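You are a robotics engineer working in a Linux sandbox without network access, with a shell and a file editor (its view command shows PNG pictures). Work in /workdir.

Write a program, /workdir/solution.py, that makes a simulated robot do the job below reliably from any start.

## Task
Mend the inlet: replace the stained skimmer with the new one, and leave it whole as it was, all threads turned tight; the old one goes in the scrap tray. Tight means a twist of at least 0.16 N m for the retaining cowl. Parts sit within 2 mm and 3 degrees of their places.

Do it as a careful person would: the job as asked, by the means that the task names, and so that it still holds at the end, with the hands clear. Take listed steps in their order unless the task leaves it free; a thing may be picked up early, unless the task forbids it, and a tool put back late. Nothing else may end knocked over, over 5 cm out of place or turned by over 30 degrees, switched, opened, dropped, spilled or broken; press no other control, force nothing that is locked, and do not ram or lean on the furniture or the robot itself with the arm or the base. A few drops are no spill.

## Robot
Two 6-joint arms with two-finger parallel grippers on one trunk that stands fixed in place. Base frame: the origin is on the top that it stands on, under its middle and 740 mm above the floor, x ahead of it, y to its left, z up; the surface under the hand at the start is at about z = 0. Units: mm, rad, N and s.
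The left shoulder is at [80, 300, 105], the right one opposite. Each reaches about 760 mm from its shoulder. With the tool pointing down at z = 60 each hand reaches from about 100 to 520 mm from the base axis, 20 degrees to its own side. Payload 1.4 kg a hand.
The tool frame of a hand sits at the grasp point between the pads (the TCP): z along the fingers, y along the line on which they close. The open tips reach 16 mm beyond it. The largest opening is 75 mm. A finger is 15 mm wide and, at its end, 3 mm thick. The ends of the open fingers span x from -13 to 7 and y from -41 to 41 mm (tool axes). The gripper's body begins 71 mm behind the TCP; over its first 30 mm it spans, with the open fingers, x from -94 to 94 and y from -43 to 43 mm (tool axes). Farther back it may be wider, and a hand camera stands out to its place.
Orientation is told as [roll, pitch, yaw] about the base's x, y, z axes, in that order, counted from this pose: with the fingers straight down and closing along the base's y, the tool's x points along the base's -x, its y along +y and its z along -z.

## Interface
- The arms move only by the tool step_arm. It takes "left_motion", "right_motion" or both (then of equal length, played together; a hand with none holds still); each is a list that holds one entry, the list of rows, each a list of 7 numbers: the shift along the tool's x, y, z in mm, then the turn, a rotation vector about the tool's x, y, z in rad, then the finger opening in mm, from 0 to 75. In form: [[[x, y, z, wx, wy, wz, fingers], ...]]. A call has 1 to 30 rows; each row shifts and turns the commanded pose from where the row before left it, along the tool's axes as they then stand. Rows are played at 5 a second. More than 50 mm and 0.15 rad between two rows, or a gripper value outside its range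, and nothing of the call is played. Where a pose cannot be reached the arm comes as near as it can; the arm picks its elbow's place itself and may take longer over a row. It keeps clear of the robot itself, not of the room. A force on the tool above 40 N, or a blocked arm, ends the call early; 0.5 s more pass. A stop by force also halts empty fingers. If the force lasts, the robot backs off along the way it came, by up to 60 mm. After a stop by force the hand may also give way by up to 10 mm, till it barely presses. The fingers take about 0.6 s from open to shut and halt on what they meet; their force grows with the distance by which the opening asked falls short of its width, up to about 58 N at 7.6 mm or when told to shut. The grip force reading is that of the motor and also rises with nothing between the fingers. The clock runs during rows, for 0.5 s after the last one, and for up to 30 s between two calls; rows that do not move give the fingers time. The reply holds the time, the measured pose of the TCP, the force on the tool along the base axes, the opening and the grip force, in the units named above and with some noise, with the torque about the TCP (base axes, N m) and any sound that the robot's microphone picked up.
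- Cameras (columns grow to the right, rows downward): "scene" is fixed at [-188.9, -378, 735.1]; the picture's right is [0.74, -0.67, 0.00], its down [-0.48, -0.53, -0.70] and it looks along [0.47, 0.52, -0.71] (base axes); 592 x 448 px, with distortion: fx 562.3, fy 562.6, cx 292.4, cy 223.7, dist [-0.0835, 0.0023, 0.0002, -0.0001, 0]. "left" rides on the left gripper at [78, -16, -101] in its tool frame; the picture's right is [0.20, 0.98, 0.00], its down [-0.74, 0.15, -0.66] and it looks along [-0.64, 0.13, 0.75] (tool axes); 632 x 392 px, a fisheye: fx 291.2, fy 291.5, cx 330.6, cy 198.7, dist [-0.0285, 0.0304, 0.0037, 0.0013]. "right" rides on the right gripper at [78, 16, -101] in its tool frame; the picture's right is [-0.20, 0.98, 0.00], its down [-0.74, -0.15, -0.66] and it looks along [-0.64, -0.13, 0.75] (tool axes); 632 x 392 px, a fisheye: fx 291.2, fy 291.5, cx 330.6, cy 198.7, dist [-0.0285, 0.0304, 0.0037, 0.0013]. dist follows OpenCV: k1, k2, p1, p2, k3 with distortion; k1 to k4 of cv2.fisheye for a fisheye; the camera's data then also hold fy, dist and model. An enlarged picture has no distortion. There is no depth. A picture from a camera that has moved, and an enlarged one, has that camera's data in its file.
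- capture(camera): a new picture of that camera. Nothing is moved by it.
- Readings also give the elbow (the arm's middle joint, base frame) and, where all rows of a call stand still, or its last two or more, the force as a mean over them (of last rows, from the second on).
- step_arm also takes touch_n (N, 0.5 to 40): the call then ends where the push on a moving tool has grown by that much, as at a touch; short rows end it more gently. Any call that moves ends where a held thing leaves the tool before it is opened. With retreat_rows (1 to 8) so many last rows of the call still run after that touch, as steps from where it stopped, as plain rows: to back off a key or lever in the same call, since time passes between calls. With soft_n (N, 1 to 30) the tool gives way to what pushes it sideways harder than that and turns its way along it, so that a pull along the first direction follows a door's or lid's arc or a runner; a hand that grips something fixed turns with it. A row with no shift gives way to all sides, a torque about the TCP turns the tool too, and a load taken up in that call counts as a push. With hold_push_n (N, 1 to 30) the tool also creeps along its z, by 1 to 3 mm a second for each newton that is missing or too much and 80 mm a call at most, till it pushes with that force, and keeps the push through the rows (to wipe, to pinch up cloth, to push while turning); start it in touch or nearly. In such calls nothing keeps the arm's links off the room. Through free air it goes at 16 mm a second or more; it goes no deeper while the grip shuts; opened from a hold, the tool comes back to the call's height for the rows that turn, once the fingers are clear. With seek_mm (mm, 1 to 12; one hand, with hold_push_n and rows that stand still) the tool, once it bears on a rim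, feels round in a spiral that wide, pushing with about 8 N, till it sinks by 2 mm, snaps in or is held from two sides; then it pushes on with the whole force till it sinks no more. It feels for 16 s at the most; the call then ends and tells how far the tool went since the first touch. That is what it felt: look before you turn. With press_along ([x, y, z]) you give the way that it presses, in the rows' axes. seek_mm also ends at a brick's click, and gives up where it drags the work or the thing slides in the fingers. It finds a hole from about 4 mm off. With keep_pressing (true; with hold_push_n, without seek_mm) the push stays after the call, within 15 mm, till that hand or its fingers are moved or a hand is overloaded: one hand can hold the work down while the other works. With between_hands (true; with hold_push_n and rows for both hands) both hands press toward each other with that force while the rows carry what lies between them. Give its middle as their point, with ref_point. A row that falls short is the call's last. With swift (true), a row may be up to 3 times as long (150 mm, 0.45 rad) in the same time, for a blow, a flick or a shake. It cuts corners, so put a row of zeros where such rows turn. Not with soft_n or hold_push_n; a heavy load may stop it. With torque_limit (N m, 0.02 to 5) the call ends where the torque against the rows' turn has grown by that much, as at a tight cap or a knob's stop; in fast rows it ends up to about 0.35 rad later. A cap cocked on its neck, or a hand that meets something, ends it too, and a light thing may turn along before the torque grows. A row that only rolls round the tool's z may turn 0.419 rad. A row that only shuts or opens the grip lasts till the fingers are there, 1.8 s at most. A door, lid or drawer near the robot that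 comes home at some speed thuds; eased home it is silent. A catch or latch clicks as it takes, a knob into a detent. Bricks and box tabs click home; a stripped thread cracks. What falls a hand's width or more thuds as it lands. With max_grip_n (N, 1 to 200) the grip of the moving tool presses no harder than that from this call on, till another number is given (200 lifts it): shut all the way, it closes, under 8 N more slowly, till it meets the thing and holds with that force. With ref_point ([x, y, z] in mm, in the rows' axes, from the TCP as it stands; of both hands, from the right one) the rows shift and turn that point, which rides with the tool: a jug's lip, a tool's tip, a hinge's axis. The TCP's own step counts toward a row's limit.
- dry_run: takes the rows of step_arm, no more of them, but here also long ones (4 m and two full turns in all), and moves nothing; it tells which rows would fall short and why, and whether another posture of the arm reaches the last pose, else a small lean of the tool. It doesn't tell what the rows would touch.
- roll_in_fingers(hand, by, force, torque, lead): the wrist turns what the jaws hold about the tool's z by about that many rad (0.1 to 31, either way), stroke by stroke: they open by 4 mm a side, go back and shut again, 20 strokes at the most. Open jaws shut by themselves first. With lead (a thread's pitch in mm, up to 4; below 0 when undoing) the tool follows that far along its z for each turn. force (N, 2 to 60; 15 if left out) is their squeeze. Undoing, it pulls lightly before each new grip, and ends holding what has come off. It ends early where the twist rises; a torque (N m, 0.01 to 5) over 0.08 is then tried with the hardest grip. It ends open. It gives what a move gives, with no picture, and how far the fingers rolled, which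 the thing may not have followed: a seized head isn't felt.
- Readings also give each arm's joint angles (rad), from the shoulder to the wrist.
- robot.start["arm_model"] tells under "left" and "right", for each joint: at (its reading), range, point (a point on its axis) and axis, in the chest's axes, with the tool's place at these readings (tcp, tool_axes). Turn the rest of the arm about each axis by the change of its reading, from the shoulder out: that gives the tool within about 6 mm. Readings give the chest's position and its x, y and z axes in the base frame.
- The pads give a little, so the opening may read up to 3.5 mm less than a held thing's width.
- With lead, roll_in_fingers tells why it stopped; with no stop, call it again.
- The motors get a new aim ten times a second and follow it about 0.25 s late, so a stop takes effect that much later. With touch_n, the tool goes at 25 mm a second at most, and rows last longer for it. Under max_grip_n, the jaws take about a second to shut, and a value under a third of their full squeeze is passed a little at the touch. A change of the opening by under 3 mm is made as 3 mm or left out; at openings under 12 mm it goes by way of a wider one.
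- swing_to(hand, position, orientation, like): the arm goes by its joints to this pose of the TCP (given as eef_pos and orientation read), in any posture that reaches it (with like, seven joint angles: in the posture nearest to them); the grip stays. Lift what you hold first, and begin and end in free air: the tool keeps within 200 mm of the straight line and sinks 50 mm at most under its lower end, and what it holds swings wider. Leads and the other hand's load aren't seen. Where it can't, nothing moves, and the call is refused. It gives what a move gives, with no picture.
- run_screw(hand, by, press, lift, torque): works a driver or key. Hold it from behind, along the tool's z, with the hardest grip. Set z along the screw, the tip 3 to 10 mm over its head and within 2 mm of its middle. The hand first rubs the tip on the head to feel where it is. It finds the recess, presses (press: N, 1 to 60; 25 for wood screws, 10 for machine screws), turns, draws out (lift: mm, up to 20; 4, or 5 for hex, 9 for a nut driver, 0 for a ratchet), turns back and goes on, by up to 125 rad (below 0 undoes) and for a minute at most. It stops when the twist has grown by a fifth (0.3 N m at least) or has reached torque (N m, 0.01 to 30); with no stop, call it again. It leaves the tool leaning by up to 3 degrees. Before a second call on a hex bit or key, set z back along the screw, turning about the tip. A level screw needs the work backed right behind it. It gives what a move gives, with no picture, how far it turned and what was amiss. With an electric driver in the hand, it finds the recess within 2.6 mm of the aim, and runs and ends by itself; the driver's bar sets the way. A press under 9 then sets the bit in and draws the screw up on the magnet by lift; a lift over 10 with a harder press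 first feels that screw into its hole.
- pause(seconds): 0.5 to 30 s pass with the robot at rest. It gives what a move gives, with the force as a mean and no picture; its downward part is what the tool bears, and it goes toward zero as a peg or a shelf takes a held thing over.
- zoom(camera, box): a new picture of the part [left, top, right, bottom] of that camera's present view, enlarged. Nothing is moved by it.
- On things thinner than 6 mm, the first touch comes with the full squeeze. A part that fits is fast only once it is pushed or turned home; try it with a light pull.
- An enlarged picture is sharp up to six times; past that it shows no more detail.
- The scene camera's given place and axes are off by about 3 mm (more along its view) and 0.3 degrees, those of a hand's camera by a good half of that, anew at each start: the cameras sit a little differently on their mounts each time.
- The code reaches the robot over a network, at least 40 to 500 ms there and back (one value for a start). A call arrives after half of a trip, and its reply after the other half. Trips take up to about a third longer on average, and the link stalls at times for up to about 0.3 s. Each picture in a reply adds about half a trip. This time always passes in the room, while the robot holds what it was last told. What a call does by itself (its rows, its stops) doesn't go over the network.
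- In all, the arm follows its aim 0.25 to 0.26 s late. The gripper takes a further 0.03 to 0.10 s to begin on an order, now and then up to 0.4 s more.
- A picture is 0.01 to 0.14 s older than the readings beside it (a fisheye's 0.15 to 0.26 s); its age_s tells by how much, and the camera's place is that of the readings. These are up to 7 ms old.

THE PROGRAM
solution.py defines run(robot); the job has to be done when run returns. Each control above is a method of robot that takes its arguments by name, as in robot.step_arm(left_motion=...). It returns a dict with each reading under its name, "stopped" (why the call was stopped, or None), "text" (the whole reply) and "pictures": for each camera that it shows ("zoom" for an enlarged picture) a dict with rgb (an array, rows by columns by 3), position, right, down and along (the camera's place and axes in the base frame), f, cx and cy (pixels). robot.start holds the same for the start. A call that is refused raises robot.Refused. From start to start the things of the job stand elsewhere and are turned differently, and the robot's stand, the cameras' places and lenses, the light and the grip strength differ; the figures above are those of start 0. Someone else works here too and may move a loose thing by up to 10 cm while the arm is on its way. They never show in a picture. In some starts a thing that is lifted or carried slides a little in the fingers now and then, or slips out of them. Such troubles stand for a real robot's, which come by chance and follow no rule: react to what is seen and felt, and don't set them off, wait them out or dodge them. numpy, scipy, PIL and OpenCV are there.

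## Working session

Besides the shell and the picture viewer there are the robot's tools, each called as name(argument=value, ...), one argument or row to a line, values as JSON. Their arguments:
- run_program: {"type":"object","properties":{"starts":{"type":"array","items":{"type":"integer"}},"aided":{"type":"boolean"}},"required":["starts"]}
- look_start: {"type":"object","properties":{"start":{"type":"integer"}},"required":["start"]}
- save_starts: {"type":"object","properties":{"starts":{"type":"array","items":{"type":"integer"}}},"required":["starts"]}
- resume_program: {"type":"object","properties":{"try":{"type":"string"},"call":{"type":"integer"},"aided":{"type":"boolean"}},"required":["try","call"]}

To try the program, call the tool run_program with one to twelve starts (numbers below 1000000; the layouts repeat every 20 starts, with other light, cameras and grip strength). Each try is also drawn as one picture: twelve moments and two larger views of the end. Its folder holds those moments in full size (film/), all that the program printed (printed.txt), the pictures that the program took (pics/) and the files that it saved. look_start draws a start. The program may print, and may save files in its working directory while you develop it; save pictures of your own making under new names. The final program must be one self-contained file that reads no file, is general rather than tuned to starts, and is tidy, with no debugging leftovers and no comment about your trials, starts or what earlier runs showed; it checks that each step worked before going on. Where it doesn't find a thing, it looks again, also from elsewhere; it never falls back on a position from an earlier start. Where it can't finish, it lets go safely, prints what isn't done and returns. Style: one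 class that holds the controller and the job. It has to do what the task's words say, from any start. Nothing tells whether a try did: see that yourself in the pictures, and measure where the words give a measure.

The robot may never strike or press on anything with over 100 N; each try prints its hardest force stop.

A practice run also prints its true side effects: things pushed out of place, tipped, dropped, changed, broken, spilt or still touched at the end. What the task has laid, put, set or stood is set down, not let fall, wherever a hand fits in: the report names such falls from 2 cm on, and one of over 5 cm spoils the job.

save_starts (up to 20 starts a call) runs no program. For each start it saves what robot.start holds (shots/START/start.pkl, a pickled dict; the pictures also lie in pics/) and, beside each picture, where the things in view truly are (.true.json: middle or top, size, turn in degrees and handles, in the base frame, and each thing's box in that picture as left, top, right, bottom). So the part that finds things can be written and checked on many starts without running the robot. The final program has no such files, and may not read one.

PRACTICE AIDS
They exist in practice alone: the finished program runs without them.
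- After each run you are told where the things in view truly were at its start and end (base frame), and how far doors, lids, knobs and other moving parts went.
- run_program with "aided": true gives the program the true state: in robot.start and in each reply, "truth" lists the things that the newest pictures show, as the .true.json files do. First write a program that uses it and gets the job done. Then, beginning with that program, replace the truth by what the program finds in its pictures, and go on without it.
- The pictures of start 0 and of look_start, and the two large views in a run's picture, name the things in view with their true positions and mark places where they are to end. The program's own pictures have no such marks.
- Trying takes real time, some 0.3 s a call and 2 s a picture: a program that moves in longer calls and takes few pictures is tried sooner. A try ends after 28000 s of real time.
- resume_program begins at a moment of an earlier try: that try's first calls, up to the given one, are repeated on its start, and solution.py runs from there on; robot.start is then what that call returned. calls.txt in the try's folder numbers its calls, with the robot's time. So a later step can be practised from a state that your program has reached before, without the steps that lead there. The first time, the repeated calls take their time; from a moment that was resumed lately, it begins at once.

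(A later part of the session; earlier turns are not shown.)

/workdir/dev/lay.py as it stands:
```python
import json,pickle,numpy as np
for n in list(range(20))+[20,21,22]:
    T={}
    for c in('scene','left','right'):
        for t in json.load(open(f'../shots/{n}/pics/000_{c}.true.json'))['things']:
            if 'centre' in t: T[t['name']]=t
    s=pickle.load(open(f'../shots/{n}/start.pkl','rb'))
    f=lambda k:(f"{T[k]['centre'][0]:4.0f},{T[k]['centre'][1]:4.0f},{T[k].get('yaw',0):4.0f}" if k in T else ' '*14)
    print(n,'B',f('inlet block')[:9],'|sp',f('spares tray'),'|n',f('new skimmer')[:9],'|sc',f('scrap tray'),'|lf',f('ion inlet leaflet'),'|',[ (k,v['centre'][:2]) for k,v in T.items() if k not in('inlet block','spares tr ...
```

```bash
cd /workdir/dev; sed -n 470,1071p core2.py
```

```text
            rows += [[*map(float, step / count), self.opening[hand]]] * count
            last = pose
        return rows

    def between(self, hand, start, goal, pace):
        """Poses on the straight way to a goal, at most pace apart."""
        swing = self.yaw(hand, goal) - self.yaw(hand, start)
        way = gap(start, moved(goal, 0, -UP * swing))
        count = int(max(np.linalg.norm(way[:3]) / pace, np.hypot(swing, np.linalg.norm(way[3:])) / 0.13)) + 1
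        return [moved(moved(start, way[:3] * share, way[3:] * share), 0, UP * swing * share)
                for share in np.arange(1, count + 1) / count]

    def rows_to(self, hand, goal, pace):
        return self.rows_through(hand, self.between(hand, self.tool(hand), goal, pace))

    def move(self, hand, goal, pace=20.0, within=None):
        """Goes straight to a pose, and then corrects for the joints' friction till it is within so many mm."""
        if not any(self.play(hand, self.rows_to(hand, goal, pace) + self.still(hand, 1)) for _ in range(3)):
            raise RuntimeError(f"the {hand} hand does not get to {np.round(goal[:3, 3])}")
        goal = self.true_pose(hand, self.solve(hand, goal, self.angles(hand))[0], self.errors[hand])
        for _ in range(5 if within else 0):
            miss = gap(self.tool(hand), goal)
            if np.linalg.norm(miss[:3]) < within and np.linalg.norm(miss[3:]) < 0.012 * within + 0.004:
                break
            self.play(hand, self.rows_to(hand, moved(self.tool(hand), 0.8 * miss[:3], 0.8 * miss[3:]), pace) + self.still(hand, 1))

    def safe_height(self, hand, pose, margin):
        points = carry(pose, self.hull(hand, max(self.opening[hand], self.state[hand + "_width"])))
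        beside, above = self.distances(points, self.obstacles())
        return pose[2, 3] + margin - min(points[:, 2].min(), above[beside < margin].min(initial=np.inf))

    def travel(self, hand, goal, within=None):
        """Goes up, over what is in the way and down to a pose. A held part is kept low."""
        laden = any(holder == hand for holder, _ in self.held.values())
        margin, pace, floor = (7.0, 10.0, 0.0) if laden else (10.0, 20.0, 90.0)
        for _ in range(3):
            start = self.tool(hand)
            poses = [start] + self.between(hand, start, goal, pace)
            heights = np.array([max(floor, self.safe_height(hand, pose, margin)) for pose in poses])
            heights[[0, -1]] = np.maximum(heights[[0, -1]], [start[2, 3], goal[2, 3]])
            heights = np.minimum(np.maximum.accumulate(heights), np.maximum.accumulate(heights[::-1])[::-1])
            order = np.arange(len(poses))
            heights = (heights - 0.8 * pace * np.abs(order - order[:, None])).max(1)
            poses = [moved(pose, UP * (height - pose[2, 3])) for pose, height in zip(poses, heights)]
            if heights[0] > start[2, 3] + 2:
                self.move(hand, poses[0], 0.6 * pace, 2.0)
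            if self.play(hand, self.rows_through(hand, poses[1:]) + self.still(hand, 1)):
                break
        else:
            raise RuntimeError(f"the {hand} hand does not get to {np.round(goal[:3, 3])}")
        if within or heights[-1] > goal[2, 3] + 1:
            self.move(hand, goal, 0.6 * pace, within)

    def grip(self, hand, opening, force=200.0):
        self.opening[hand] = float(opening)
        self.play(hand, self.still(hand, 6 if opening == 0 else 4), max_grip_n=float(force))

    def rest(self, hand):
        self.travel(hand, upright([self.poses[BLOCK][0, 3] - 30, 300 * SIDE[hand], 130], 0.0))

    # ---- seeing

    def view(self, hand, points=None):
        """A picture of a hand's camera, enlarged round the points if any are given. The fingers are masked."""
        camera = self.camera(hand, self.errors[hand])
        eye = self.tool(hand) @ camera
        if points is None:
            picture = self.call("capture", camera=hand)["pictures"][hand]
        else:
            pixels = project(self.lens[hand], carry(inverse(eye), points))
            size = np.array(self.lens[hand]["rgb"].shape[1::-1])
            low = np.clip(pixels.min(0), 0, size - 60)
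            high = np.clip(pixels.max(0), low + 60, size)
            picture = self.call("zoom", camera=hand, box=[float(edge) for edge in (*low, *high)])["pictures"]["zoom"]
        view = as_view(picture, eye)
        finger = np.vstack([FINGER_TIP + share * (FINGER_ROOT - FINGER_TIP) for share in np.linspace(-0.02, 1, 8)])
        for side in (1, -1):
            pixels = project(view, carry(inverse(camera), (finger + [0, self.state[hand + "_width"] / 2, 0]) * [1, side, 1]))
            cv2.fillConvexPoly(view["free"], cv2.convexHull(np.clip(pixels, -3000, 3000).astype(np.int32)), 0)
        return view

    def model(self, view, name):
        """A function that gives the edges of a thing that show in a view if it has a certain pose."""
        carried = [(self.where(part)[:3, 3], part) for part in self.held if part != name and part not in self.built]

        def edges(pose):
            eye = carry(inverse(pose), view["eye"][:3, 3])
            curve = edges_of(name, eye)
            hiding = [(carry(inverse(pose), foot), part) for foot, part in carried]
            if name == BLOCK:
                hiding += [(UP * height, part) for part, height in self.built.items()]
            for foot, part in hiding:
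                for radius, top in PARTS[part]["tiers"]:
                    curve = curve[~behind_cylinder(eye, curve[:, :3], foot, radius + 2, top + 2)]
            return curve if len(curve) else edges_of(name, eye)
        return edges

    def fit(self, view, name, guess, reach, spread, swing=0.0, axis=UP):
        """A thing's pose in a view and its covariance, or None if it is not near the guess."""
        pose, share, covariance = spot(view, self.model(view, name), guess, reach, 1.0 if name in PARTS else 2.5, spread, swing, axis)
        return (pose, covariance) if share > (0.45 if name in PARTS else 0.6) else (None, None)

    def scan(self, view, name, centre, reach):
        """Likely poses of a thing anywhere within reach of a place, the best first."""
        grain, period = {BLOCK: (3.5, np.pi / 2), SPARES: (6.0, np.pi), SCRAP: (6.0, np.pi)}.get(name, (1.6, 0.01))
        tile = 15 * grain
        places = grid(steps(reach, tile), steps(reach, tile), [0]) + [*centre[:2], 0]
        poses = [frame(place + UP * (self.ground(place) if name in PARTS else 0), UP * yaw)
                 for place in places for yaw in np.arange(0, period, grain / 28)]
        shifts = grid(steps(7 * grain, grain), steps(7 * grain, grain), [0])
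        found = []
        for score, pose in sweep(view, self.model(view, name), poses, shifts, grain):
            taken = found + ([self.poses[BLOCK]] if name in (SPARES, SCRAP) else [])
            if score > 0.2 and all(np.linalg.norm(pose[:2, 3] - other[:2, 3]) > 15 * grain for other in taken):
                found.append(pose)
        return found[:3]

    @staticmethod
    def surroundings(name, pose, reach):
        """Points round a thing that a picture of it should take in."""
        radius, top = (PARTS[name]["tiers"][0][0], PARTS[name]["tiers"][-1][1]) if name in PARTS else \
            (68, BLOCK_TOP) if name == BLOCK else (82, TRAY_RIM)
        return carry(pose, np.vstack([ring(radius + reach, height, 12)[:, :3] for height in (0, top)]))

    def observe(self, hand, name, guess=None, reach=8.0):
        """Looks closely at where a thing should stand, and notes its pose if it is there."""
        name = BLOCK if name in self.built else name
        guess = self.where(name) if guess is None else guess
        view = self.view(hand, self.surroundings(name, guess, reach))
        if name in PARTS:
            pose, _ = self.fit(view, name, guess, reach, [2, 2, 2, 0.01, 0.01, 1e-4])
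        else:
            pose, _ = self.fit(view, name, guess, reach, [3, 3, 3, 0.002, 0.002, 0.05], swing=0.15)
        if pose is None or abs(pose[2, 3] - guess[2, 3]) > 9:
            return False
        self.poses[name] = frame(pose[:3, 3], UP * heading(pose))
        return True

    def search_here(self, hand, name, centre, reach):
        return any(self.observe(hand, name, guess, 6.0 if name in PARTS else 12.0)
                   for guess in self.scan(self.view(hand), name, centre, reach))

    def find(self, hand, name, near=None, reach=130.0):
        """Makes sure of where a thing is: first where it was, then round there, then from other places."""
        name = BLOCK if name in self.built else name
        if name in self.poses and self.observe(hand, name, reach=12.0):
            return
        centre = (self.where(name) if near is None else near)[:3, 3]
        if self.tool(hand)[2, 3] > 85 and self.search_here(hand, name, centre, reach):
            return
        for x, y in ((-30, 0), (-50, 70), (-50, -70), (-110, 0), (20, 50), (20, -50)):
            place = np.array([np.clip(centre[0] + x, 165, self.poses[BLOCK][0, 3] + 20), centre[1] + y, 135])
            yaw, merit = self.choose_yaw(hand, [place], 75.0, wish=0.0)
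            if merit > -15:
                self.opening[hand] = 0.0 if any(holder == hand for holder, _ in self.held.values()) else 75.0
                self.travel(hand, upright(place, yaw))
                if self.search_here(hand, name, centre, reach):
                    return
        raise RuntimeError(f"the {name} is not to be seen standing anywhere")

    def check_grip(self, name):
        """Measures how a part sits in the fingers now."""
        hand, guess = self.held[name][0], self.where(name)
        view = self.view(hand, self.surroundings(name, guess, 8.0))
        for reach, swing in ((4.0, 0.06), (14.0, 0.45)):
            pose, _ = self.fit(view, name, guess, reach, [2, 2, 2, 0.01, 0.05, 1e-4], swing, axis=(0, 1, 0))
            if pose is not None:
                self.held[name] = (hand, inverse(self.tool(hand)) @ pose)
                return pose
        raise RuntimeError(f"the {name} does not sit in the fingers as it should")

    def on_block(self, hand, name, guess):
        """A part's pose relative to the block, or None if it is not near the guess."""
        self.find(hand, BLOCK)
        guess = self.poses[BLOCK] @ guess
        view = self.view(hand, self.surroundings(name, guess, 8.0))
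        for reach, swing in ((5.0, 0.0), (10.0, 0.2)):
            pose, _ = self.fit(view, name, guess, reach, [2, 2, 2, 0.06, 0.06, 1e-4], swing, inverse(guess)[:3, :3] @ view["eye"][:3, 0])
            if pose is not None:
                return inverse(self.poses[BLOCK]) @ pose
        return None

    # ---- finding the inlet and learning the arms' errors

    def find_camera_mount(self, hand):
        """Corrects the camera's place on its hand by the outline of the fingers."""
        half = FINGER_OUTLINE + [0, self.state[hand + "_width"] / 2, 0]
        pieces = ((0, 1, 12, 0.1), (1, 2, 3, 0.2), (3, 4, 5, 0.2), (4, 5, 14, 0.1))
        finger = np.vstack([line(half[a], half[b], count, margin, (LIGHT, -1, 1)) for a, b, count, margin in pieces])
        curve = np.vstack([finger, finger * [1, -1, 1, 1, -1, 1, 1, -1, 1]])
        view = as_view(self.lens[hand], self.mount[hand])
        view["layers"][LIGHT] = view["rgb"][..., 1] / 100.0
        shifts = grid(steps(5, 0.5), steps(5, 0.5), [0]) @ self.mount[hand][:3, :3].T
        pose = sweep(view, lambda _: curve, [np.eye(4)], shifts, 0.8)[0][1]
        pose, share, _ = fit_edges(view, curve, pose, np.array([3.0] * 3 + [1e-5] * 3), (5, 3, 3))
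        if share > 0.6:
            self.mount[hand] = inverse(pose) @ self.mount[hand]

    def find_inlet(self):
        """Finds the block with its cowl in the scene picture."""
        for _ in range(3):
            picture = self.call("capture", camera="scene")["pictures"]["scene"]
            view = as_view(picture, camera_pose(picture))
            block, cowl = self.model(view, BLOCK), self.model(view, COWL)
            seat = frame(UP * self.built[COWL])

            def inlet(pose):
                return np.vstack([block(pose)[::2], cowl(pose @ seat)[::2] + np.r_[seat[:3, 3], np.zeros(6)]])

            poses = [frame([x, y, 0], UP * yaw) for x, y in grid(np.arange(150, 440, 45.0), steps(225, 45.0)) for yaw in steps(0.7, 0.175)]
            score, pose = sweep(view, inlet, poses, grid(steps(21, 3.0), steps(21, 3.0), [0]), 3.0)[0]
            if score > 0.45:
                self.poses[BLOCK] = pose
                return
        raise RuntimeError("the inlet is not to be seen")

    def sight(self, hand, reach):
        """The block's pose before the camera and its covariance, however wrong the arm's readings are."""
        guess = self.poses[BLOCK]
        view = self.view(hand, self.surroundings(BLOCK, guess, reach))
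        pose, covariance = self.fit(view, BLOCK, guess, reach, [10.0] * 3 + [0.06] * 3, swing=0.15)
        return None if pose is None else (self.angles(hand), inverse(view["eye"]) @ pose, covariance)

    def learn(self, hand, sightings):
        """Fits the arm's errors and the block's place to sightings. Gives the worst miss in standard deviations."""
        noise = np.diag([0.6] * 3 + [0.0025] * 3) ** 2
        weights = [np.linalg.cholesky(np.linalg.inv(noise + 4 * covariance)).T for _, _, covariance in sightings]
        start = self.poses[BLOCK]

        def block(v):
            return frame([*(start[:2, 3] + 100 * v[-3:-1]), 0], UP * (heading(start) + v[-1]))

        def misses(v):
            errors = v[:-3] * ARM_SPREAD
            return np.concatenate([weight @ gap(np.eye(4), inverse(self.true_pose(hand, angles, errors) @ self.camera(hand, errors) @ seen) @ block(v))
                                   for weight, (angles, seen, _) in zip(weights, sightings)] + [v])

        fit = least_squares(misses, np.r_[self.errors[hand] / ARM_SPREAD, 0, 0, 0], max_nfev=8)
        self.errors[hand], self.poses[BLOCK] = fit.x[:-3] * ARM_SPREAD, block(fit.x)
        return np.abs(fit.fun[:6 * len(sightings)]).max()

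    def calibrate(self, hand, stations, also=()):
        """Views the block from stations (offsets from it and yaws), and looks for other things on the way."""
        self.opening[hand] = 75.0
        self.rest(hand)
        for _ in range(3):
            sightings, worst = [], 0.0
            for x, y, z, yaw in stations:
                place = self.poses[BLOCK][:3, 3] * [1, 1, 0] + [x, y * SIDE[hand], z]
                place[0] = max(place[0], 165.0)
                self.travel(hand, upright(place, self.choose_yaw(hand, [place], 75.0, wish=yaw * SIDE[hand])[0] if yaw is None else yaw * SIDE[hand]))
                sighting = self.sight(hand, 12.0 if sightings else 35.0)
                if sighting is None:
                    for guess in self.scan(self.view(hand), BLOCK, self.poses[BLOCK][:3, 3], 150.0):
                        before, self.poses[BLOCK] = self.poses[BLOCK], guess
                        sighting = self.sight(hand, 12.0)
< truncated lines 257-285 >
...(name)
            turn = self.choose_yaw(hand, [foot + low, foot + low + 25 * UP], self.opening[hand], name)[0] if yaw is None else yaw
            self.travel(hand, upright(foot + high, turn))
            self.find(hand, name)
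            for height, within in ((high, None), (low + 8 * UP, 1.5), (low, 0.7)):
                if np.linalg.norm(self.where(name)[:2, 3] - foot[:2]) > 10:
                    break
                if within:
                    self.move(hand, upright(self.where(name)[:3, 3] + height, turn), 8.0, within)
                    if not self.observe(hand, name, reach=5.0):
                        break
            else:
                goal = upright(self.where(name)[:3, 3] + low, turn)
                if np.linalg.norm(gap(self.tool(hand), goal)[:3]) > 1.0:
                    self.move(hand, goal, 4.0, 0.7)
                return
        raise RuntimeError(f"the fingers do not get round the {name}")

    def clasp(self, hand, name, force=30.0):
        self.grip(hand, 0, force)
        if not -5 < self.state[hand + "_width"] - 2 * PARTS[name]["tiers"][0][0] < 2.5:
            self.grip(hand, self.opening_for(name))
            raise RuntimeError(f"the fingers did not shut on the {name}")
        tool = self.tool(hand)
        self.held[name] = (hand, inverse(tool) @ frame(self.where(name)[:3, 3], UP * heading(tool)))

    def release(self, name):
        hand = self.held[name][0]
        self.poses[name] = frame(self.where(name)[:3, 3])
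        del self.held[name]
        self.grip(hand, self.opening_for(name))
        if name in self.built:
            del self.poses[name]

    def holding(self, name, foot, yaw):
        """The tool's pose that puts a held part upright with its foot at a place."""
        return frame(foot, UP * yaw) @ inverse(self.held[name][1])

    def raise_off(self, name):
        """Lifts a held part straight off what it stands on."""
        hand, foot = self.held[name][0], self.where(name)[:3, 3]
        yaw = self.yaw(hand, self.tool(hand))
        self.built.pop(name, None)
        self.poses.pop(name, None)
        self.move(hand, self.holding(name, foot + 7 * UP, yaw), 1.5, 1.5)
        self.check_grip(name)
        rise = self.safe_height(hand, self.holding(name, foot, yaw), 7.0) - self.holding(name, foot, yaw)[2, 3]
        for height in np.linspace(7, rise, int(np.ceil((rise - 9) / 25)) + 1)[1:]:
            self.move(hand, self.holding(name, foot + height * UP, yaw), 4.0, 1.5)

    def pick(self, hand, name):
        self.straddle(hand, name)
        self.clasp(hand, name)
        self.raise_off(name)

    def touch_down(self, name, foot, yaw, press):
        hand = self.held[name][0]
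        self.play(hand, self.rows_to(hand, self.holding(name, foot - 2 * UP, yaw), 0.8), touch_n=5.0)
        self.play(hand, self.still(hand, 6), hold_push_n=press)

    def set_down(self, name, foot):
        """Stands a held part on the table or in a tray."""
        hand = self.held[name][0]
        yaw = self.choose_yaw(hand, [foot + UP * PARTS[name]["grasp"]], self.opening_for(name), name)[0]
        self.travel(hand, self.holding(name, foot + 12 * UP, yaw))
        self.check_grip(name)
        self.move(hand, self.holding(name, foot + 5 * UP, yaw), 3.0, 1.5)
        for _ in range(3):
            self.touch_down(name, foot, yaw, 5.0)
            if self.where(name)[2, 3] < foot[2] + 4:
                break
        self.release(name)
        standing = self.observe(hand, name)
        self.withdraw(hand, name)
        if not standing:
            self.find(hand, name)

    def withdraw(self, hand, name):
        tool, foot = self.tool(hand), self.where(name)[:3, 3]
        self.move(hand, upright([*tool[:2, 3], foot[2] + PARTS[name]["tiers"][0][1] + TIPS + 8], self.yaw(hand, tool)), 8.0)

    def free_place(self, hand, name):
        """A place on the near side of the block where a part and the open hand have room."""
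        block, radius = self.poses[BLOCK][:3, 3], PARTS[name]["tiers"][0][0]
        first = 125.0 if name == COWL else 100.0
        toward = np.arctan2(-block[1], -block[0])
        rated = []
        for distance, angle in grid(first + np.arange(0, 61, 15.0), toward + steps(1.2, 0.15)):
            foot = np.array([block[0] + distance * np.cos(angle), block[1] + distance * np.sin(angle), 0.0])
            room = self.clearance(ring(radius, 0, 12, foot[:2])[:, :3] - 100 * UP, name)
            wish = -0.5 if name == COWL else 0.2
            rated.append((min(room, 45.0) - 0.2 * distance - 12 * abs(angle - toward - wish), tuple(foot)))
        for _, foot in sorted(rated, reverse=True)[:12]:
            if self.choose_yaw(hand, [foot + UP * PARTS[name]["grasp"]], self.opening_for(name), name)[1] > 9:
                return np.array(foot)
        raise RuntimeError(f"there is no free place for the {name}")

    def put_aside(self, hand, name):
        if name not in self.held:
            self.pick(hand, name)
        self.set_down(name, self.free_place(hand, name))

    def seat(self, name, height, yaw=None):
        """Lowers a held part over what is built and presses it onto its seat, which is at this height."""
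        hand = self.held[name][0]
        top = max([BOSS_TIERS[-1][1]] + [level + PARTS[part]["tiers"][-1][1] for part, level in self.built.items()])
        if yaw is None:
            axis = self.poses[BLOCK][:3, 3]
            yaw = self.choose_yaw(hand, [axis + UP * (level + PARTS[name]["grasp"]) for level in (height, top + 7)], self.opening_for(name), name)[0]
        for _ in range(4):
            axis = self.poses[BLOCK][:3, 3]
            self.travel(hand, self.holding(name, axis + UP * (top + 7), yaw))
            self.find(hand, BLOCK)
            if np.linalg.norm(self.poses[BLOCK][:2, 3] - axis[:2]) < 15:
                break
        levels = [level for level in (top + 4, top - 13, top - 35) if level > height + 10] + [height + 7, height + 5]
        for level in levels:
            self.check_grip(name)
            goal = self.holding(name, self.poses[BLOCK][:3, 3] + UP * level, yaw)
            self.move(hand, goal, 3.0, 0.6 if level < height + 6 else 1.0)
            self.observe(hand, BLOCK, reach=5.0)
        foot = self.poses[BLOCK][:3, 3] + UP * height
        self.check_grip(name)
        self.touch_down(name, foot, yaw, 8.0)
        for attempt in range(3):
            self.observe(hand, BLOCK, reach=5.0)
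            foot = self.poses[BLOCK][:3, 3] + UP * height
            if self.check_grip(name)[2, 3] < foot[2] + 1.8:
                return
            self.play(hand, self.still(hand, 8), hold_push_n=10.0, **({"seek_mm": 4.0} if attempt else {}))
        raise RuntimeError(f"the {name} does not go down onto its seat")

    def fit_part(self, hand, name):
        if name not in self.held:
            self.pick(hand, name)
        seat = frame(UP * PARTS[name]["seat"])
        self.seat(name, seat[2, 3])
        self.release(name)
        pose = self.on_block(hand, name, seat)
        seated = pose is not None and np.linalg.norm(pose[:3, 3] - seat[:3, 3]) < 2.2 and tilt(pose) < 0.04
        if seated:
            del self.poses[name]
            self.built[name] = seat[2, 3]
        self.withdraw(hand, name)
        if not seated:
            raise RuntimeError(f"the {name} does not sit in its place")

    def scrap_skimmer(self, hand):
        if OLD not in self.held:
            self.pick(hand, OLD)
        for _ in range(4):
            middle = self.poses[SCRAP][:3, 3] * [1, 1, 0]
            yaw = self.choose_yaw(hand, [middle + UP * (TRAY_FLOOR + PARTS[OLD]["grasp"])], self.opening_for(OLD), OLD, wish=0.0)[0]
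            self.travel(hand, self.holding(OLD, middle + 40 * UP, yaw))
            self.find(hand, SCRAP)
            if np.linalg.norm(self.poses[SCRAP][:2, 3] - middle[:2]) < 20:
                break
        self.set_down(OLD, self.poses[SCRAP][:3, 3] + UP * TRAY_FLOOR)
        self.find(hand, SCRAP)
        if (np.abs((inverse(self.poses[SCRAP]) @ self.poses[OLD])[:2, 3]) > [45, 35]).any():
            raise RuntimeError(f"the {OLD} is not in the {SCRAP}")

    # ---- the cowl's thread

    def stroke_ends(self, hand):
        bearing = self.bearing(hand, self.poses[BLOCK][:3, 3])
        return bearing - 1.72, bearing + 1.72

    def turn_cowl(self, angle, pace, **options):
        """Turns the held cowl about the inlet's axis, following the thread. Gives the angle that the hand turned."""
        hand, foot = self.held[COWL][0], self.where(COWL)[:3, 3]
        start = self.yaw(hand, self.where(COWL))
        turns = np.linspace(0, angle, int(abs(angle) / pace) + 2)[1:]
        poses = [self.holding(COWL, foot + UP * THREAD_PITCH * turn / (2 * np.pi), start + turn) for turn in turns]
        self.play(hand, self.rows_through(hand, poses) + self.still(hand, 1), **options)
        return self.yaw(hand, self.where(COWL)) - start

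    def regrip_cowl(self, hand, yaw, force=30.0):
        if COWL in self.held:
            self.release(COWL)
        self.move(hand, upright(self.where(COWL)[:3, 3] + UP * PARTS[COWL]["grasp"], yaw), 10.0, 1.0)
        self.find(hand, BLOCK)
        self.move(hand, upright(self.where(COWL)[:3, 3] + UP * PARTS[COWL]["grasp"], yaw), 10.0, 0.8)
        self.clasp(hand, COWL, force)

    def cowl_rise(self, hand):
        """Measures how far the cowl stands above its seat."""
        pose = self.on_block(hand, COWL, frame(UP * self.built[COWL]))
        if pose is None:
            raise RuntimeError(f"the {COWL} is not to be seen on the block")
        self.built[COWL] = pose[2, 3]
        return pose[2, 3] - PARTS[COWL]["seat"]

    def unscrew_cowl(self, hand):
        self.straddle(hand, COWL, self.stroke_ends(hand)[0])
        turned = 0.0
        for number in range(12):
            start, end = self.stroke_ends(hand)
            if number:
                self.regrip_cowl(hand, start)
            else:
                self.clasp(hand, COWL, 200.0)
            turned += self.turn_cowl(end - start, 0.13)
            if turned > 2 * np.pi * THREAD_LENGTH / THREAD_PITCH + 0.5:
                tool = self.tool(hand)
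                self.move(hand, moved(tool, 4 * UP), 0.8, 1.2)
                if self.cowl_rise(hand) > THREAD_LENGTH + 1.5:
                    del self.built[COWL]
                    self.check_grip(COWL)
                    self.raise_off(COWL)
                    return
                self.move(hand, tool, 0.8, 1.0)
            self.cowl_rise(hand)
        raise RuntimeError(f"the {COWL} does not come off")

    def screw_cowl(self, hand):
        if COWL in self.built:
            self.straddle(hand, COWL, self.stroke_ends(hand)[1])
            self.clasp(hand, COWL)
        else:
            if COWL not in self.held:
                self.pick(hand, COWL)
            self.seat(COWL, PARTS[COWL]["seat"] + THREAD_LENGTH, self.stroke_ends(hand)[1])
            self.built[COWL] = self.where(COWL)[2, 3] - self.poses[BLOCK][2, 3]
        rise = self.cowl_rise(hand)
        for number in range(14):
            end, start = self.stroke_ends(hand)
            if number:
                self.regrip_cowl(hand, start)
            turned = self.turn_cowl(end - start, 0.13 if rise > 1.6 else 0.06, torque_limit=0.25)
            rise = self.cowl_rise(hand)
            if rise < 0.9 and (turned > end - start + 0.1 or rise < 0.2) and self.tighten_cowl(hand):
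                self.release(COWL)
                self.withdraw(hand, COWL)
                return
        raise RuntimeError(f"the {COWL} does not get tight")

    def tighten_cowl(self, hand):
        """Turns on in small steps till the twist carries the heavy block along, which takes far more than is asked."""
        self.regrip_cowl(hand, self.stroke_ends(hand)[1] - 0.6, 200.0)
        self.observe(hand, BLOCK, reach=5.0)
        before = heading(self.poses[BLOCK])
        for _ in range(20):
            self.turn_cowl(-0.045, 0.03)
            self.observe(hand, BLOCK, reach=5.0)
            if wrap(before - heading(self.poses[BLOCK])) > 0.06:
                return True
        return False

    # ---- the job

    def insist(self, step, *arguments):
        for attempts_left in (3, 2, 1, 0):
            try:
                return step(*arguments)
            except RuntimeError as trouble:
                if not attempts_left:
                    raise
                print(f"{trouble}; trying again")

    def get_ready(self):
        for hand in SIDE:
            self.find_camera_mount(hand)
        self.find_inlet()
        self.rest("right")
        stations = [(-30, 140, 125, -1.35), (-115, 30, 100, -0.25), (-100, -50, 110, 0.4), (0, 0, 135, 0.75), (0, 0, 130, -2.3)]
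        self.calibrate("left", stations, (SPARES, SCRAP))
        for name in (SPARES, SCRAP):
            if name not in self.poses:
                self.find("left", name, self.poses[BLOCK], 230.0)

    def hand_over_to_right(self):
        self.rest("left")
        self.calibrate("right", [(-30, 140, 110, -1.35), (-60, 80, 100, -0.7), (-10, 30, 100, 0.3), (0, 0, 95, -0.3)])

    def hand_over_to_left(self):
        self.rest("right")
        self.travel("left", upright(self.poses[SPARES][:3, 3] * [1, 1, 0] + [-20, 0, 110], 0.0))

    def let_go(self):
        for name, (hand, _) in list(self.held.items()):
            try:
                if name not in self.built:
                    self.set_down(name, self.free_place(hand, name))
                else:
                    self.release(name)
            except (RuntimeError, self.robot.Refused) as trouble:
                print(trouble)
        for hand in SIDE if BLOCK in self.poses else ():
            try:
                self.rest(hand)
            except (RuntimeError, self.robot.Refused) as trouble:
                print(trouble)

    def mend(self):
        plan = [("find the inlet and the trays", self.get_ready),
                ("unscrew the cowl", self.unscrew_cowl, "left"),
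                ("put the cowl aside", self.put_aside, "left", COWL),
                ("put the rings and cones aside", self.put_aside, "left", UPPER),
                ("bring the right hand to the inlet", self.hand_over_to_right),
                ("put the stained skimmer in the scrap tray", self.scrap_skimmer, "right"),
                ("bring the left hand to the spares", self.hand_over_to_left),
                ("fit the new skimmer", self.fit_part, "left", NEW),
                ("fit the rings and cones", self.fit_part, "left", UPPER),
                ("screw the cowl on tight", self.screw_cowl, "left")]
        try:
            while plan:
                self.insist(*plan[0][1:])
                plan.pop(0)
        except (RuntimeError, self.robot.Refused) as trouble:
            print(f"Stopped because {trouble}. Not done: {'; '.join(step[0] for step in plan)}.")
        self.let_go()
        if not plan:
            print("The inlet is mended.")


def run(robot):
    InletJob(robot).mend()
```

```bash
cd /workdir/dev; cat devtail.py; cat build.py; cat full.py; cat off.py; cat last.sh; cat mont.py; ls /workdir /workdir/tries 2>/dev/null
```

```text
import pickle,time,traceback
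T0=time.time()
np.set_printoptions(precision=2,suppress=True,linewidth=200)
_spot=spot; _sweep=sweep; LAST={}
def spot(*a,**k):
    r=_spot(*a,**k); LAST['spot']=r; return r
def sweep(*a,**k):
    r=_sweep(*a,**k); LAST['sweep']=r; return r
class Dev(InletJob):
    def __init__(s,robot):
        s.log=[]; s.out=open('dev.txt','w'); s.snaps={}; s.depth=0
        if 'SNAP' in globals():
            import base64,zlib
            s.__dict__.update(pickle.loads(zlib.decompress(base64.b64decode(SNAP)))); s.robot=robot
            for p in s.lens.values(): p['rgb']=np.zeros(p['rgb'],np.uint8)
            s.base=s.__dict__.get('total',0)
        else:
            s.base=0
            super().__init__(robot)
    def snap(s):
        d={k:v for k,v in s.__dict__.items() if k not in('robot','log','out','snaps','base','depth')}
        d['state']={k:v for k,v in s.state.items() if k!='pictures'}
        d['lens']={c:{**p,'rgb':p['rgb'].shape} for c,p in s.lens.items()}
        d['total']=s.n()
        s.snaps[d['total']]=pickle.dumps(d)
    def n(s): return s.base+len(s.log)
    def say(s,*a): print('#%d t%.0f'%(s.n(),s.state['clock']),*a,file=s.out,flush=True)
    def call(s,name,**k):
        s.snap(); r=super().call(name,**k)
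        s.log.append((name,k,{**r,'pictures':{c:{**p,'rgb':cv2.imencode('.jpg',p['rgb'],[cv2.IMWRITE_JPEG_QUALITY,95,cv2.IMWRITE_JPEG_SAMPLING_FACTOR,cv2.IMWRITE_JPEG_SAMPLING_FACTOR_444])[1]} for c,p in r.get('pictures',{}).items()}}))
        if name not in('capture','zoom'):
            h='left' if 'left_motion' in k else 'right'
            extra=[l[:110] for l in r['text'].split('\n') if not l.startswith(('left_','right_','chest','clock','left joints','right joints')) and 'by as much as was asked' not in l]
            s.show(h,'  . %d rows %s'%(len(k[h+'_motion'][0]),{a:b for a,b in k.items() if 'motion' not in a} or ''))
            if extra: s.say('  NOTE',extra)
        return r
    def show(s,h,tag=''):
        T=s.tool(h); L=s.state; e=np.degrees(Rotation.from_matrix(T[:3,:3]@DOWN).as_euler('xyz'))
        s.say(tag,h[0],T[:3,3].round(1),e.round(1),'F',L[h+'_force'],L[h+'_torque'][2],'w',L[h+'_width'],L[h+'_grip_force'],'q%.2f'%L[h+'_joint angles'][4])
    def fit(s,view,name,guess,*a,**k):
        r=super().fit(view,name,guess,*a,**k); pose,share,cov=LAST['spot']
        t=[t for t in s.state.get('truth',[]) if t['name']=={UPPER:'white spacer ring'}.get(name,name) and 'centre' in t]
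        s.say('  fit',name[:9],'ok' if r[0] is not None else 'FAIL','%.2f'%share,pose[:3,3].round(1),'d',(pose[:3,3]-guess[:3,3]).round(1),'tilt %.1f yaw %.1f'%(np.degrees(tilt(pose)),np.degrees(heading(pose))),
              *(['true',t[0]['centre'][:2],t[0]['foot_top_z'][0],t[0]['tilt'],t[0]['yaw']] if t else []))
        im=view['rgb'].copy()
        for u in outline(view,pose,s.model(view,name)(pose))[0]:
            if np.abs(u).max()<3000: cv2.circle(im,(int(round(u[0])),int(round(u[1]))),1,(0,255,0) if r[0] is not None else (255,0,0),-1)
        cv2.imwrite('s%04d.jpg'%s.n(),im[...,::-1],[cv2.IMWRITE_JPEG_QUALITY,80])
        return r
    def scan(s,view,name,*a):
        r=super().scan(view,name,*a); s.say('  scan',name,'%.2f'%LAST['sweep'][0][0],[p[:3,3].round().tolist() for p in r]); return r
    def learn(s,h,x):
        r=super().learn(h,x); s.say('  learn %.1f'%r,np.degrees(s.errors[h][:9]).round(1),s.poses[BLOCK][:2,3]); return r
    def save(s):
        s.snap(); pickle.dump((s.robot.start,s.log),open('log.pkl','wb')); pickle.dump(s.snaps,open('snaps.pkl','wb')); s.say('real %.0f cpu %.0f'%(time.time()-T0,time.process_time()))
def _wrap(n):
    def f(s,*a,**k):
        s.say('>',n,*[x if isinstance(x,str) else np.round(x,2) for x in a if isinstance(x,(str,float)) or getattr(x,'shape',0)==(3,)])
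        try: r=getattr(InletJob,n)(s,*a,**k)
        except Exception as e: s.say('!!',n,repr(e)); raise
        if r is not None and not isinstance(r,np.ndarray) or n=='free_place': s.say('<',n,r)
        return r
    setattr(Dev,n,f)
for _n in WRAP if 'WRAP' in globals() else 'find_inlet calibrate straddle raise_off set_down free_place seat fit_part scrap_skimmer put_aside cowl_rise unscrew_cowl screw_cowl tighten_cowl turn_cowl let_go hand_over_to_left hand_over_to_right lose'.split(): _wrap(_n)
def run(robot):
    d=Dev(robot)
    try: exp(d)
    finally: d.save()
import sys,pickle,zlib,base64
# build.py core exp [run call]
s=open(sys.argv[1]).read().split('\n\ndef run(')[0]+open('devtail.py').read()+open(sys.argv[2]).read()
if len(sys.argv)>3:
    sn=pickle.load(open(f'../runs/{sys.argv[3]}/snaps.pkl','rb'))[int(sys.argv[4])]
    s+='\nSNAP=%r\n'%base64.b64encode(zlib.compress(sn))
open('../solution.py','w').write(s)
def exp(d): d.mend()
import pickle,sys,numpy as np,cv2,importlib
np.set_printoptions(precision=2,suppress=True,linewidth=200)
def restore(mod,run,n,snaps=None):
    snaps=snaps or pickle.load(open(f'/workdir/runs/{run}/snaps.pkl','rb'))
    j=mod.InletJob.__new__(mod.InletJob); j.__dict__.update(pickle.loads(snaps[n]))
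    for p in j.lens.values(): p['rgb']=np.zeros(p['rgb'],np.uint8)
    return j
def pictures(mod,run):
    st,log=pickle.load(open(f'/workdir/runs/{run}/log.pkl','rb')); snaps=pickle.load(open(f'/workdir/runs/{run}/snaps.pkl','rb')); base=min(snaps)
    for i,(name,k,r) in enumerate(log):
        if name in('zoom','capture'):
            p=list(r['pictures'].values())[0]
            if p['rgb'].ndim<3: p={**p,'rgb':cv2.imdecode(p['rgb'],1)}
            yield base+i+1,name,k['camera'],p,restore(mod,run,base+i,snaps)
def dots(mod,p,pose,curve,inl=None,im=None):
    im=p['rgb'].copy() if im is None else im
    inl=np.ones(len(curve),bool) if inl is None else inl
    for u,i in zip(mod.project(p,mod.carry(pose,curve[:,:3])),inl):
        if np.abs(u).max()<5000: cv2.circle(im,(int(round(u[0]*8)),int(round(u[1]*8))),8,(0,255,0) if i else (255,0,0),-1,cv2.LINE_AA,3)
    return im
cd /workdir; R=$(ls -d runs/* | tail -1); echo $R; grep -v "${1:-@@@}" $R/dev.txt | cut -c1-${2:-260}
import sys, numpy as np
from PIL import Image, ImageDraw
def mont(fs,out,cols=3,size=(632,392)):
    ims=[]
    for f in fs:
        if isinstance(f,str):
            im=Image.open(f).convert('RGB'); name=f.split('/')[-1]
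        else: im=Image.fromarray(f); name=''
        k=min(size[0]/im.width,size[1]/im.height)
        im=im.resize((int(im.width*k),int(im.height*k)),Image.LANCZOS); c=Image.new('RGB',size); c.paste(im,(0,0))
        ImageDraw.Draw(c).text((3,3),name,fill=(255,255,0)); ims.append(np.array(c))
    while len(ims)%cols: ims.append(np.zeros_like(ims[0]))
    Image.fromarray(np.vstack([np.hstack(ims[i:i+cols]) for i in range(0,len(ims),cols)])).save(out)
if __name__=='__main__':
    mont(sys.argv[2:],'/workdir/pics/m.png',int(sys.argv[1]))
/workdir:
dev
pics
runs
shots
solution.py
start0
```

```bash
cd /workdir/dev; sed -n 722,760p core2.py; ls ../runs ../runs/015_start0 | head -80; bash last.sh "  \. " 200 | head -80
```

```text
                if sighting is None:
                    for guess in self.scan(self.view(hand), BLOCK, self.poses[BLOCK][:3, 3], 150.0):
                        before, self.poses[BLOCK] = self.poses[BLOCK], guess
                        sighting = self.sight(hand, 12.0)
                        if sighting:
                            sightings = []
                            break
                        self.poses[BLOCK] = before
                if sighting:
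                    sightings.append(sighting)
                    worst = self.learn(hand, sightings)
                for name in also if len(sightings) > 1 else ():
                    if name not in self.poses:
                        self.search_here(hand, name, self.poses[BLOCK][:3, 3], 230.0)
            if len(sightings) >= len(stations) - 1 and worst < 5:
                return
        raise RuntimeError(f"the {hand} hand gets no steady view of the block")

    # ---- taking and placing

    def opening_for(self, name):
        return 2.0 * PARTS[name]["tiers"][0][0] + 16

    def straddle(self, hand, name, yaw=None):
        """Brings the open fingers down on either side of a part, looking at it all the way."""
        part = PARTS[name]
        for _ in range(5):
            if name == NEW:
                self.find(hand, SPARES)
                self.find(hand, NEW, None if NEW in self.poses else self.poses[SPARES])
            foot = self.where(name)[:3, 3]
            low, high = UP * part["grasp"], UP * (part["tiers"][-1][1] + TIPS + 12)
            self.opening[hand] = self.opening_for(name)
            turn = self.choose_yaw(hand, [foot + low, foot + low + 25 * UP], self.opening[hand], name)[0] if yaw is None else yaw
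            self.travel(hand, upright(foot + high, turn))
            self.find(hand, name)
            for height, within in ((high, None), (low + 8 * UP, 1.5), (low, 0.7)):
                if np.linalg.norm(self.where(name)[:2, 3] - foot[:2]) > 10:
                    break
../runs:
002_start17
003_start0
004_start0
004_start4
005_start0
007_start0
008_start0
009_start0
010_start0
011_start0
012_start0
013_start0
014_start0
015_start0

../runs/015_start0:
calls.txt
dev.txt
film
film.png
log.pkl
pics
printed.txt
s0005.jpg
s0007.jpg
s0009.jpg
s0011.jpg
s0013.jpg
s0015.jpg
s0017.jpg
s0019.jpg
s0022.jpg
s0024.jpg
s0029.jpg
s0031.jpg
s0035.jpg
s0040.jpg
s0042.jpg
s0044.jpg
s0049.jpg
s0051.jpg
s0053.jpg
snaps.pkl
solution.py
runs/015_start0
#0 t0 > find_inlet
#2 t5 > calibrate left
#5 t11   fit inlet blo ok 1.00 [285.7 -17.4   3.2] d [-2.3 -8.4  3.2] tilt 1.3 yaw -1.0 true [290.0, -10.0] 0.0 0 -90.0
#5 t11   learn 0.0 [-0.   0.1  0.1  0.2  1.2  0.   0.   0.   0. ] [288.19 -11.25]
#7 t14   fit inlet blo ok 0.99 [288.2 -14.9   1.2] d [ 0.  -3.7  1.2] tilt 0.8 yaw -1.0 true [290.0, -10.0] 0.0 0 -90.0
#7 t14   learn 0.5 [ 0.  -0.6  0.2  0.5  1.2  1.   0.1  0.   0. ] [288.66  -9.84]
#8 t14   scan spares tray 0.87 [[523.0, -58.0, 0.0], [403.0, 38.0, 0.0], [169.0, -262.0, 0.0]]
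#9 t14   fit spares tr ok 0.61 [505.8 -44.5  -0.1] d [-16.9  13.3  -0.1] tilt 0.2 yaw 72.5 true [260.0, 166.0] 0.0 0 -81.0
#10 t14   scan scrap tray 0.52 [[265.0, -172.0, 0.0], [517.0, -70.0, 0.0], [493.0, 50.0, 0.0]]
#11 t14   fit scrap tra ok 0.78 [ 267.7 -174.8   -5.5] d [ 3.  -3.  -5.5] tilt 0.0 yaw 82.4 true [274.0, -166.0] 0.0 0 -98.0
#13 t20   fit inlet blo ok 1.00 [287.7  -9.5  -0.2] d [-1.   0.4 -0.2] tilt 0.3 yaw -0.0 true [290.0, -10.0] 0.0 0 -90.0
#13 t20   learn 0.8 [-0.  -0.6  0.3  0.4  1.3  0.9  0.1  0.1  0. ] [288.42  -9.66]
#15 t23   fit inlet blo ok 0.96 [288.8  -7.1  -1.3] d [ 0.3  2.5 -1.3] tilt 0.4 yaw 0.2 true [290.0, -10.0] 0.0 0 -90.0
#15 t23   learn 1.3 [ 0.  -1.6  0.6  0.3  1.2  1.6  0.1  0.2 -0. ] [286.56  -6.  ]
#17 t29   fit inlet blo ok 1.00 [286.1  -7.5   0.6] d [-0.5 -1.5  0.6] tilt 0.1 yaw 0.6 true [290.0, -10.0] 0.0 0 -90.0
#17 t29   learn 1.4 [-0.  -1.8  0.6  0.3  1.3  1.6  0.1  0.2  0.1] [286.48  -6.47]
#17 t29 > unscrew_cowl left
#17 t29 > straddle left retaining cowl -2.65
#19 t32   fit inlet blo ok 0.99 [287.1  -6.5   0.7] d [ 0.6 -0.   0.7] tilt 0.0 yaw 0.6 true [290.0, -10.0] 0.0 0 -90.0
#22 t35   fit inlet blo ok 0.96 [287.   -6.3   0.7] d [-0.2  0.2  0. ] tilt 0.0 yaw 0.7 true [290.0, -10.0] 0.0 0 -90.0
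#24 t37   fit inlet blo ok 0.97 [286.8  -6.1   0.5] d [-0.2  0.2 -0.3] tilt 0.0 yaw 0.7 true [290.0, -10.0] 0.0 0 -90.0
#25 t39 > turn_cowl 3.44 0.13
#25 t39 !! turn_cowl RuntimeError('the left hand cannot reach [287.  -6.  59.]')
#25 t39 !! unscrew_cowl RuntimeError('the left hand cannot reach [287.  -6.  59.]')
#25 t39 > unscrew_cowl left
#25 t39 > straddle left retaining cowl -2.65
#29 t46   fit inlet blo ok 0.99 [286.3  -7.    0.6] d [-0.5 -0.9  0.2] tilt 0.0 yaw 0.5 true [290.0, -10.0] 0.0 0 -90.0
#31 t49   fit inlet blo ok 0.96 [286.6  -6.4   0.6] d [0.2 0.5 0. ] tilt 0.0 yaw 0.7 true [290.0, -10.0] 0.0 0 -90.0
#35 t53   fit inlet blo ok 0.96 [286.6  -6.2   0.7] d [0.  0.3 0. ] tilt 0.0 yaw 0.7 true [290.0, -10.0] 0.0 0 -90.0
#36 t55 > turn_cowl 3.44 0.13
#36 t55 !! turn_cowl RuntimeError('the left hand cannot reach [287.  -6.  59.]')
#36 t55 !! unscrew_cowl RuntimeError('the left hand cannot reach [287.  -6.  59.]')
#36 t55 > unscrew_cowl left
#36 t55 > straddle left retaining cowl -2.65
#40 t63   fit inlet blo ok 0.98 [286.8  -6.8   0.4] d [ 0.2 -0.6 -0.3] tilt 0.0 yaw 0.5 true [290.0, -10.0] 0.0 0 -90.0
#42 t65   fit inlet blo ok 0.95 [286.2  -6.7   0.4] d [-0.6  0.1 -0. ] tilt 0.0 yaw 0.6 true [290.0, -10.0] 0.0 0 -90.0
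#44 t67   fit inlet blo ok 0.96 [286.3  -6.6   0.5] d [0.  0.1 0.2] tilt 0.0 yaw 0.6 true [290.0, -10.0] 0.0 0 -90.0
#45 t70 > turn_cowl 3.44 0.13
#45 t70 !! turn_cowl RuntimeError('the left hand cannot reach [286.  -7.  58.]')
#45 t70 !! unscrew_cowl RuntimeError('the left hand cannot reach [286.  -7.  58.]')
#45 t70 > unscrew_cowl left
#45 t70 > straddle left retaining cowl -2.65
#49 t77   fit inlet blo ok 0.99 [286.3  -6.9   0.5] d [ 0.  -0.3 -0. ] tilt 0.0 yaw 0.5 true [290.0, -10.0] 0.0 0 -90.0
#51 t80   fit inlet blo ok 0.97 [285.9  -6.6   0.3] d [-0.4  0.3 -0.3] tilt 0.0 yaw 0.5 true [290.0, -10.0] 0.0 0 -90.0
#53 t81   fit inlet blo ok 0.95 [286.2  -6.6   0.5] d [0.3 0.1 0.2] tilt 0.0 yaw 0.6 true [290.0, -10.0] 0.0 0 -90.0
#54 t84 > turn_cowl 3.44 0.13
#54 t84 !! turn_cowl RuntimeError('the left hand cannot reach [286.  -7.  58.]')
#54 t84 !! unscrew_cowl RuntimeError('the left hand cannot reach [286.  -7.  58.]')
#54 t84 > let_go
#58 t94 real 111 cpu 14
```

View /workdir/start0/pics/000_scene.png

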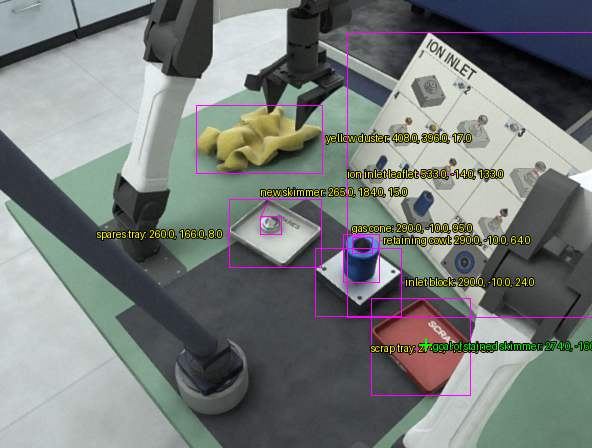

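```bash
cd /workdir/dev; python3 lay.py; ls ../runs/015_start0/pics | head -30; cat t2.py; ls ../shots/0 ../shots/0/pics
```

```text
0 B  290, -10 |sp  260, 166, -81 |n  265, 184 |sc  274,-166, -98 |lf  533, -14,-107 | [('yellow duster', [408.0, 396.0])] [399. 298. 131.] [ 80. 300.   0.]
1 B  290, -10 |sp  260, 198, -77 |n  249, 165 |sc  304,-200,-113 |lf  542, -98, -76 | [('yellow duster', [408.0, 396.0])] [398. 298. 132.] [ 80. 300.   0.]
2 B  290, -10 |sp  274, 188,-111 |n  275, 227 |sc  260,-213,-113 |lf  507, -18, -79 | [('yellow duster', [408.0, 396.0])] [398. 298. 132.] [ 80. 300.   0.]
3 B  290, -10 |sp  245, 180, -82 |n  242, 199 |sc  271,-170, -67 |lf  480, -74, -89 | [('yellow duster', [408.0, 396.0])] [398. 298. 135.] [ 80. 300.   0.]
4 B  290, -10 |sp  280, 154, -88 |n  255, 168 |sc  331,-199,-111 |lf  548,  65, -81 | [('yellow duster', [408.0, 396.0])] [398. 298. 131.] [ 80. 300.   0.]
5 B  240, -10 |sp  237, 190, -78 |n  223, 166 |sc  228,-205, -74 |lf  501,  20, -84 | [('yellow duster', [358.0, 396.0])] [398. 298. 134.] [ 80. 300.   0.]
6 B  290,  90 |sp  288, 282,-116 |n  273, 264 |sc  263,-126, -56 |lf  548,  92, -75 | [('yellow duster', [408.0, 496.0])] [398. 297. 134.] [ 80. 300.   0.]
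7 B  290, -10 |sp  237, 165, -70 |n  246, 123 |sc  305,-195, -98 |lf  543, -39, -80 | [('yellow duster', [408.0, 396.0])] [400. 297. 116.] [ 80. 300.   0.]
8 B  290, -10 |sp  255, 196, -76 |n  287, 160 |sc  269,-187,-105 |lf  492,  53, -90 | [('yellow duster', [408.0, 396.0])] [399. 298. 123.] [ 80. 300.   0.]
9 B  290, -10 |sp  262, 150,-116 |n  237, 140 |sc  310,-172, -72 |lf  500, -59, -89 | [('yellow duster', [408.0, 396.0])] [398. 298. 135.] [ 80. 300.   0.]
10 B  290, -10 |sp  285, 153, -87 |n  278, 168 |sc  279,-174, -54 |lf  542, -79, -90 | [('yellow duster', [408.0, 396.0])] [399. 298. 126.] [ 80. 300.   0.]
11 B  290, -10 |sp  255, 167, -74 |n  266, 146 |sc  251,-214, -91 |lf  494, -12,-100 | [('yellow duster', [408.0, 396.0])] [398. 298. 135.] [ 80. 300.   0.]
12 B  290,  40 |sp  261, 195,-118 |n  283, 171 |sc  230,-141,-125 |lf  488,  53, -86 | [('yellow duster', [408.0, 446.0])] [309. 298. 131.] [ 80. 300.   0.]
13 B  240,  40 |sp  208, 255, -98 |n  220, 289 |sc  246,-101, -98 |lf  482,  60, -89 | [('yellow duster', [358.0, 446.0])] [387. 220. 148.] [ 80. 296.   0.]
14 B  290, -10 |sp  258, 157, -95 |n  258, 157 |sc  280,-193, -98 |lf  515, -55,-103 | [('yellow duster', [408.0, 396.0])] [399. 298. 120.] [ 80. 300.   0.]
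15 B  290, -10 |sp  246, 169, -94 |n  239, 143 |sc  284,-156, -99 |lf  489,  21, -85 | [('yellow duster', [408.0, 396.0])] [397. 298. 125.] [ 80. 300.   0.]
16 B  290, -10 |sp  266, 179, -57 |n  260, 216 |sc  310,-151, -99 |lf  546,  67, -82 | [('yellow duster', [408.0, 396.0])] [397. 298. 131.] [ 80. 300.   0.]
17 B  290,  90 |sp  293, 272, -89 |n  301, 250 |sc  251, -82, -74 |lf  488,  -7, -87 | [('yellow duster', [408.0, 496.0])] [397. 298. 136.] [ 80. 300.   0.]
18 B  290, -10 |sp  328, 196,-113 |n  343, 176 |sc  244,-170,-117 |lf  487,-128, -87 | [('yellow duster', [408.0, 396.0])] [400. 298. 111.] [ 80. 300.   0.]
19 B  290, -10 |sp  274, 133, -99 |n  255, 152 |sc  237,-157,-115 |lf  500,-107, -99 | [('yellow duster', [408.0, 396.0])] [397. 298. 131.] [ 80. 300.   0.]
20 B  290, -10 |sp  260, 166, -81 |n  265, 184 |sc  274,-166, -98 |lf  533, -14,-107 | [('yellow duster', [408.0, 396.0])] [399. 297. 131.] [ 80. 300.   0.]
21 B  290, -10 |sp  260, 198, -77 |n  249, 165 |sc  304,-200,-113 |lf  542, -98, -76 | [('yellow duster', [408.0, 396.0])] [399. 298. 132.] [ 80. 300.   0.]
22 B  290, -10 |sp  274, 188,-111 |n  275, 227 |sc  260,-213,-113 |lf  507, -18, -79 | [('yellow duster', [408.0, 396.0])] [398. 298. 127.] [ 80. 300.   0.]
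000_left.json
000_left.png
000_right.json
000_right.png
000_scene.json
000_scene.png
001_scene.json
001_scene.png
006_zoom.json
006_zoom.png
009_zoom.json
009_zoom.png
010_left.json
010_left.png
011_zoom.json
011_zoom.png
012_left.json
012_left.png
013_zoom.json
013_zoom.png
016_zoom.json
016_zoom.png
018_zoom.json
018_zoom.png
021_zoom.json
021_zoom.png
023_zoom.json
023_zoom.png
027_zoom.json
027_zoom.png
import pickle,json,time,sys,numpy as np,core2 as m,core1 as m1
from core2 import *
np.set_printoptions(precision=2,suppress=True,linewidth=200)
class R:
    def __init__(s,n): s.start=pickle.load(open(f'/workdir/shots/{n}/start.pkl','rb'))
    def capture(s,camera): return {'pictures':{camera:s.start['pictures'][camera]}}
_s=m.sweep; L={}
def sw(*a):
    r=_s(*a); L['r']=r; return r
m.sweep=sw
for n in range(40):
    r=R(n); j=InletJob(r); o=m1.InletJob(r); out=[]
    for h in SIDE:
        a=j.mount[h].copy(); j.find_camera_mount(h); out.append((j.mount[h][:3,3]-a[:3,3]-o.find_fingers(h,o.lens[h])[1]).round(1))
    t=time.time()
    try: j.find_inlet()
    except RuntimeError: pass
    T=[t for t in json.load(open(f'/workdir/shots/{n}/pics/000_scene.true.json'))['things'] if t['name']=='inlet block'][0]
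    sc,p=L['r'][0]; other=[s for s,q in L['r'] if np.linalg.norm(q[:2,3]-p[:2,3])>40][0]
    print(n,*out,'%.2f %.2f'%(sc,other),p[:2,3]-T['centre'][:2],'%.0f %.1fs'%(np.degrees(heading(p)),time.time()-t))
../shots/0:
pics
start.pkl

../shots/0/pics:
000_left.json
000_left.png
000_left.true.json
000_right.json
000_right.png
000_right.true.json
000_scene.json
000_scene.png
000_scene.true.json
```

```bash
cd /workdir/dev; python3 mont.py 2 ../runs/015_start0/s0009.jpg ../runs/015_start0/s0011.jpg ../runs/015_start0/pics/*008*left*.png ../shots/5/pics/000_left.png 2>&1 | tail -3
```

```text
    fp = builtins.open(filename, "rb")
FileNotFoundError: [Errno 2] No such file or directory: '../runs/015_start0/pics/*008*left*.png'
```

```bash
cd /workdir/dev; python3 mont.py 2 ../runs/015_start0/s0009.jpg ../runs/015_start0/s0011.jpg ../runs/015_start0/pics/010_left.png ../shots/5/pics/000_left.png ../shots/12/pics/000_right.png ../shots/6/pics/000_left.png 2>&1 | tail -3
```

```text
(no output)
```

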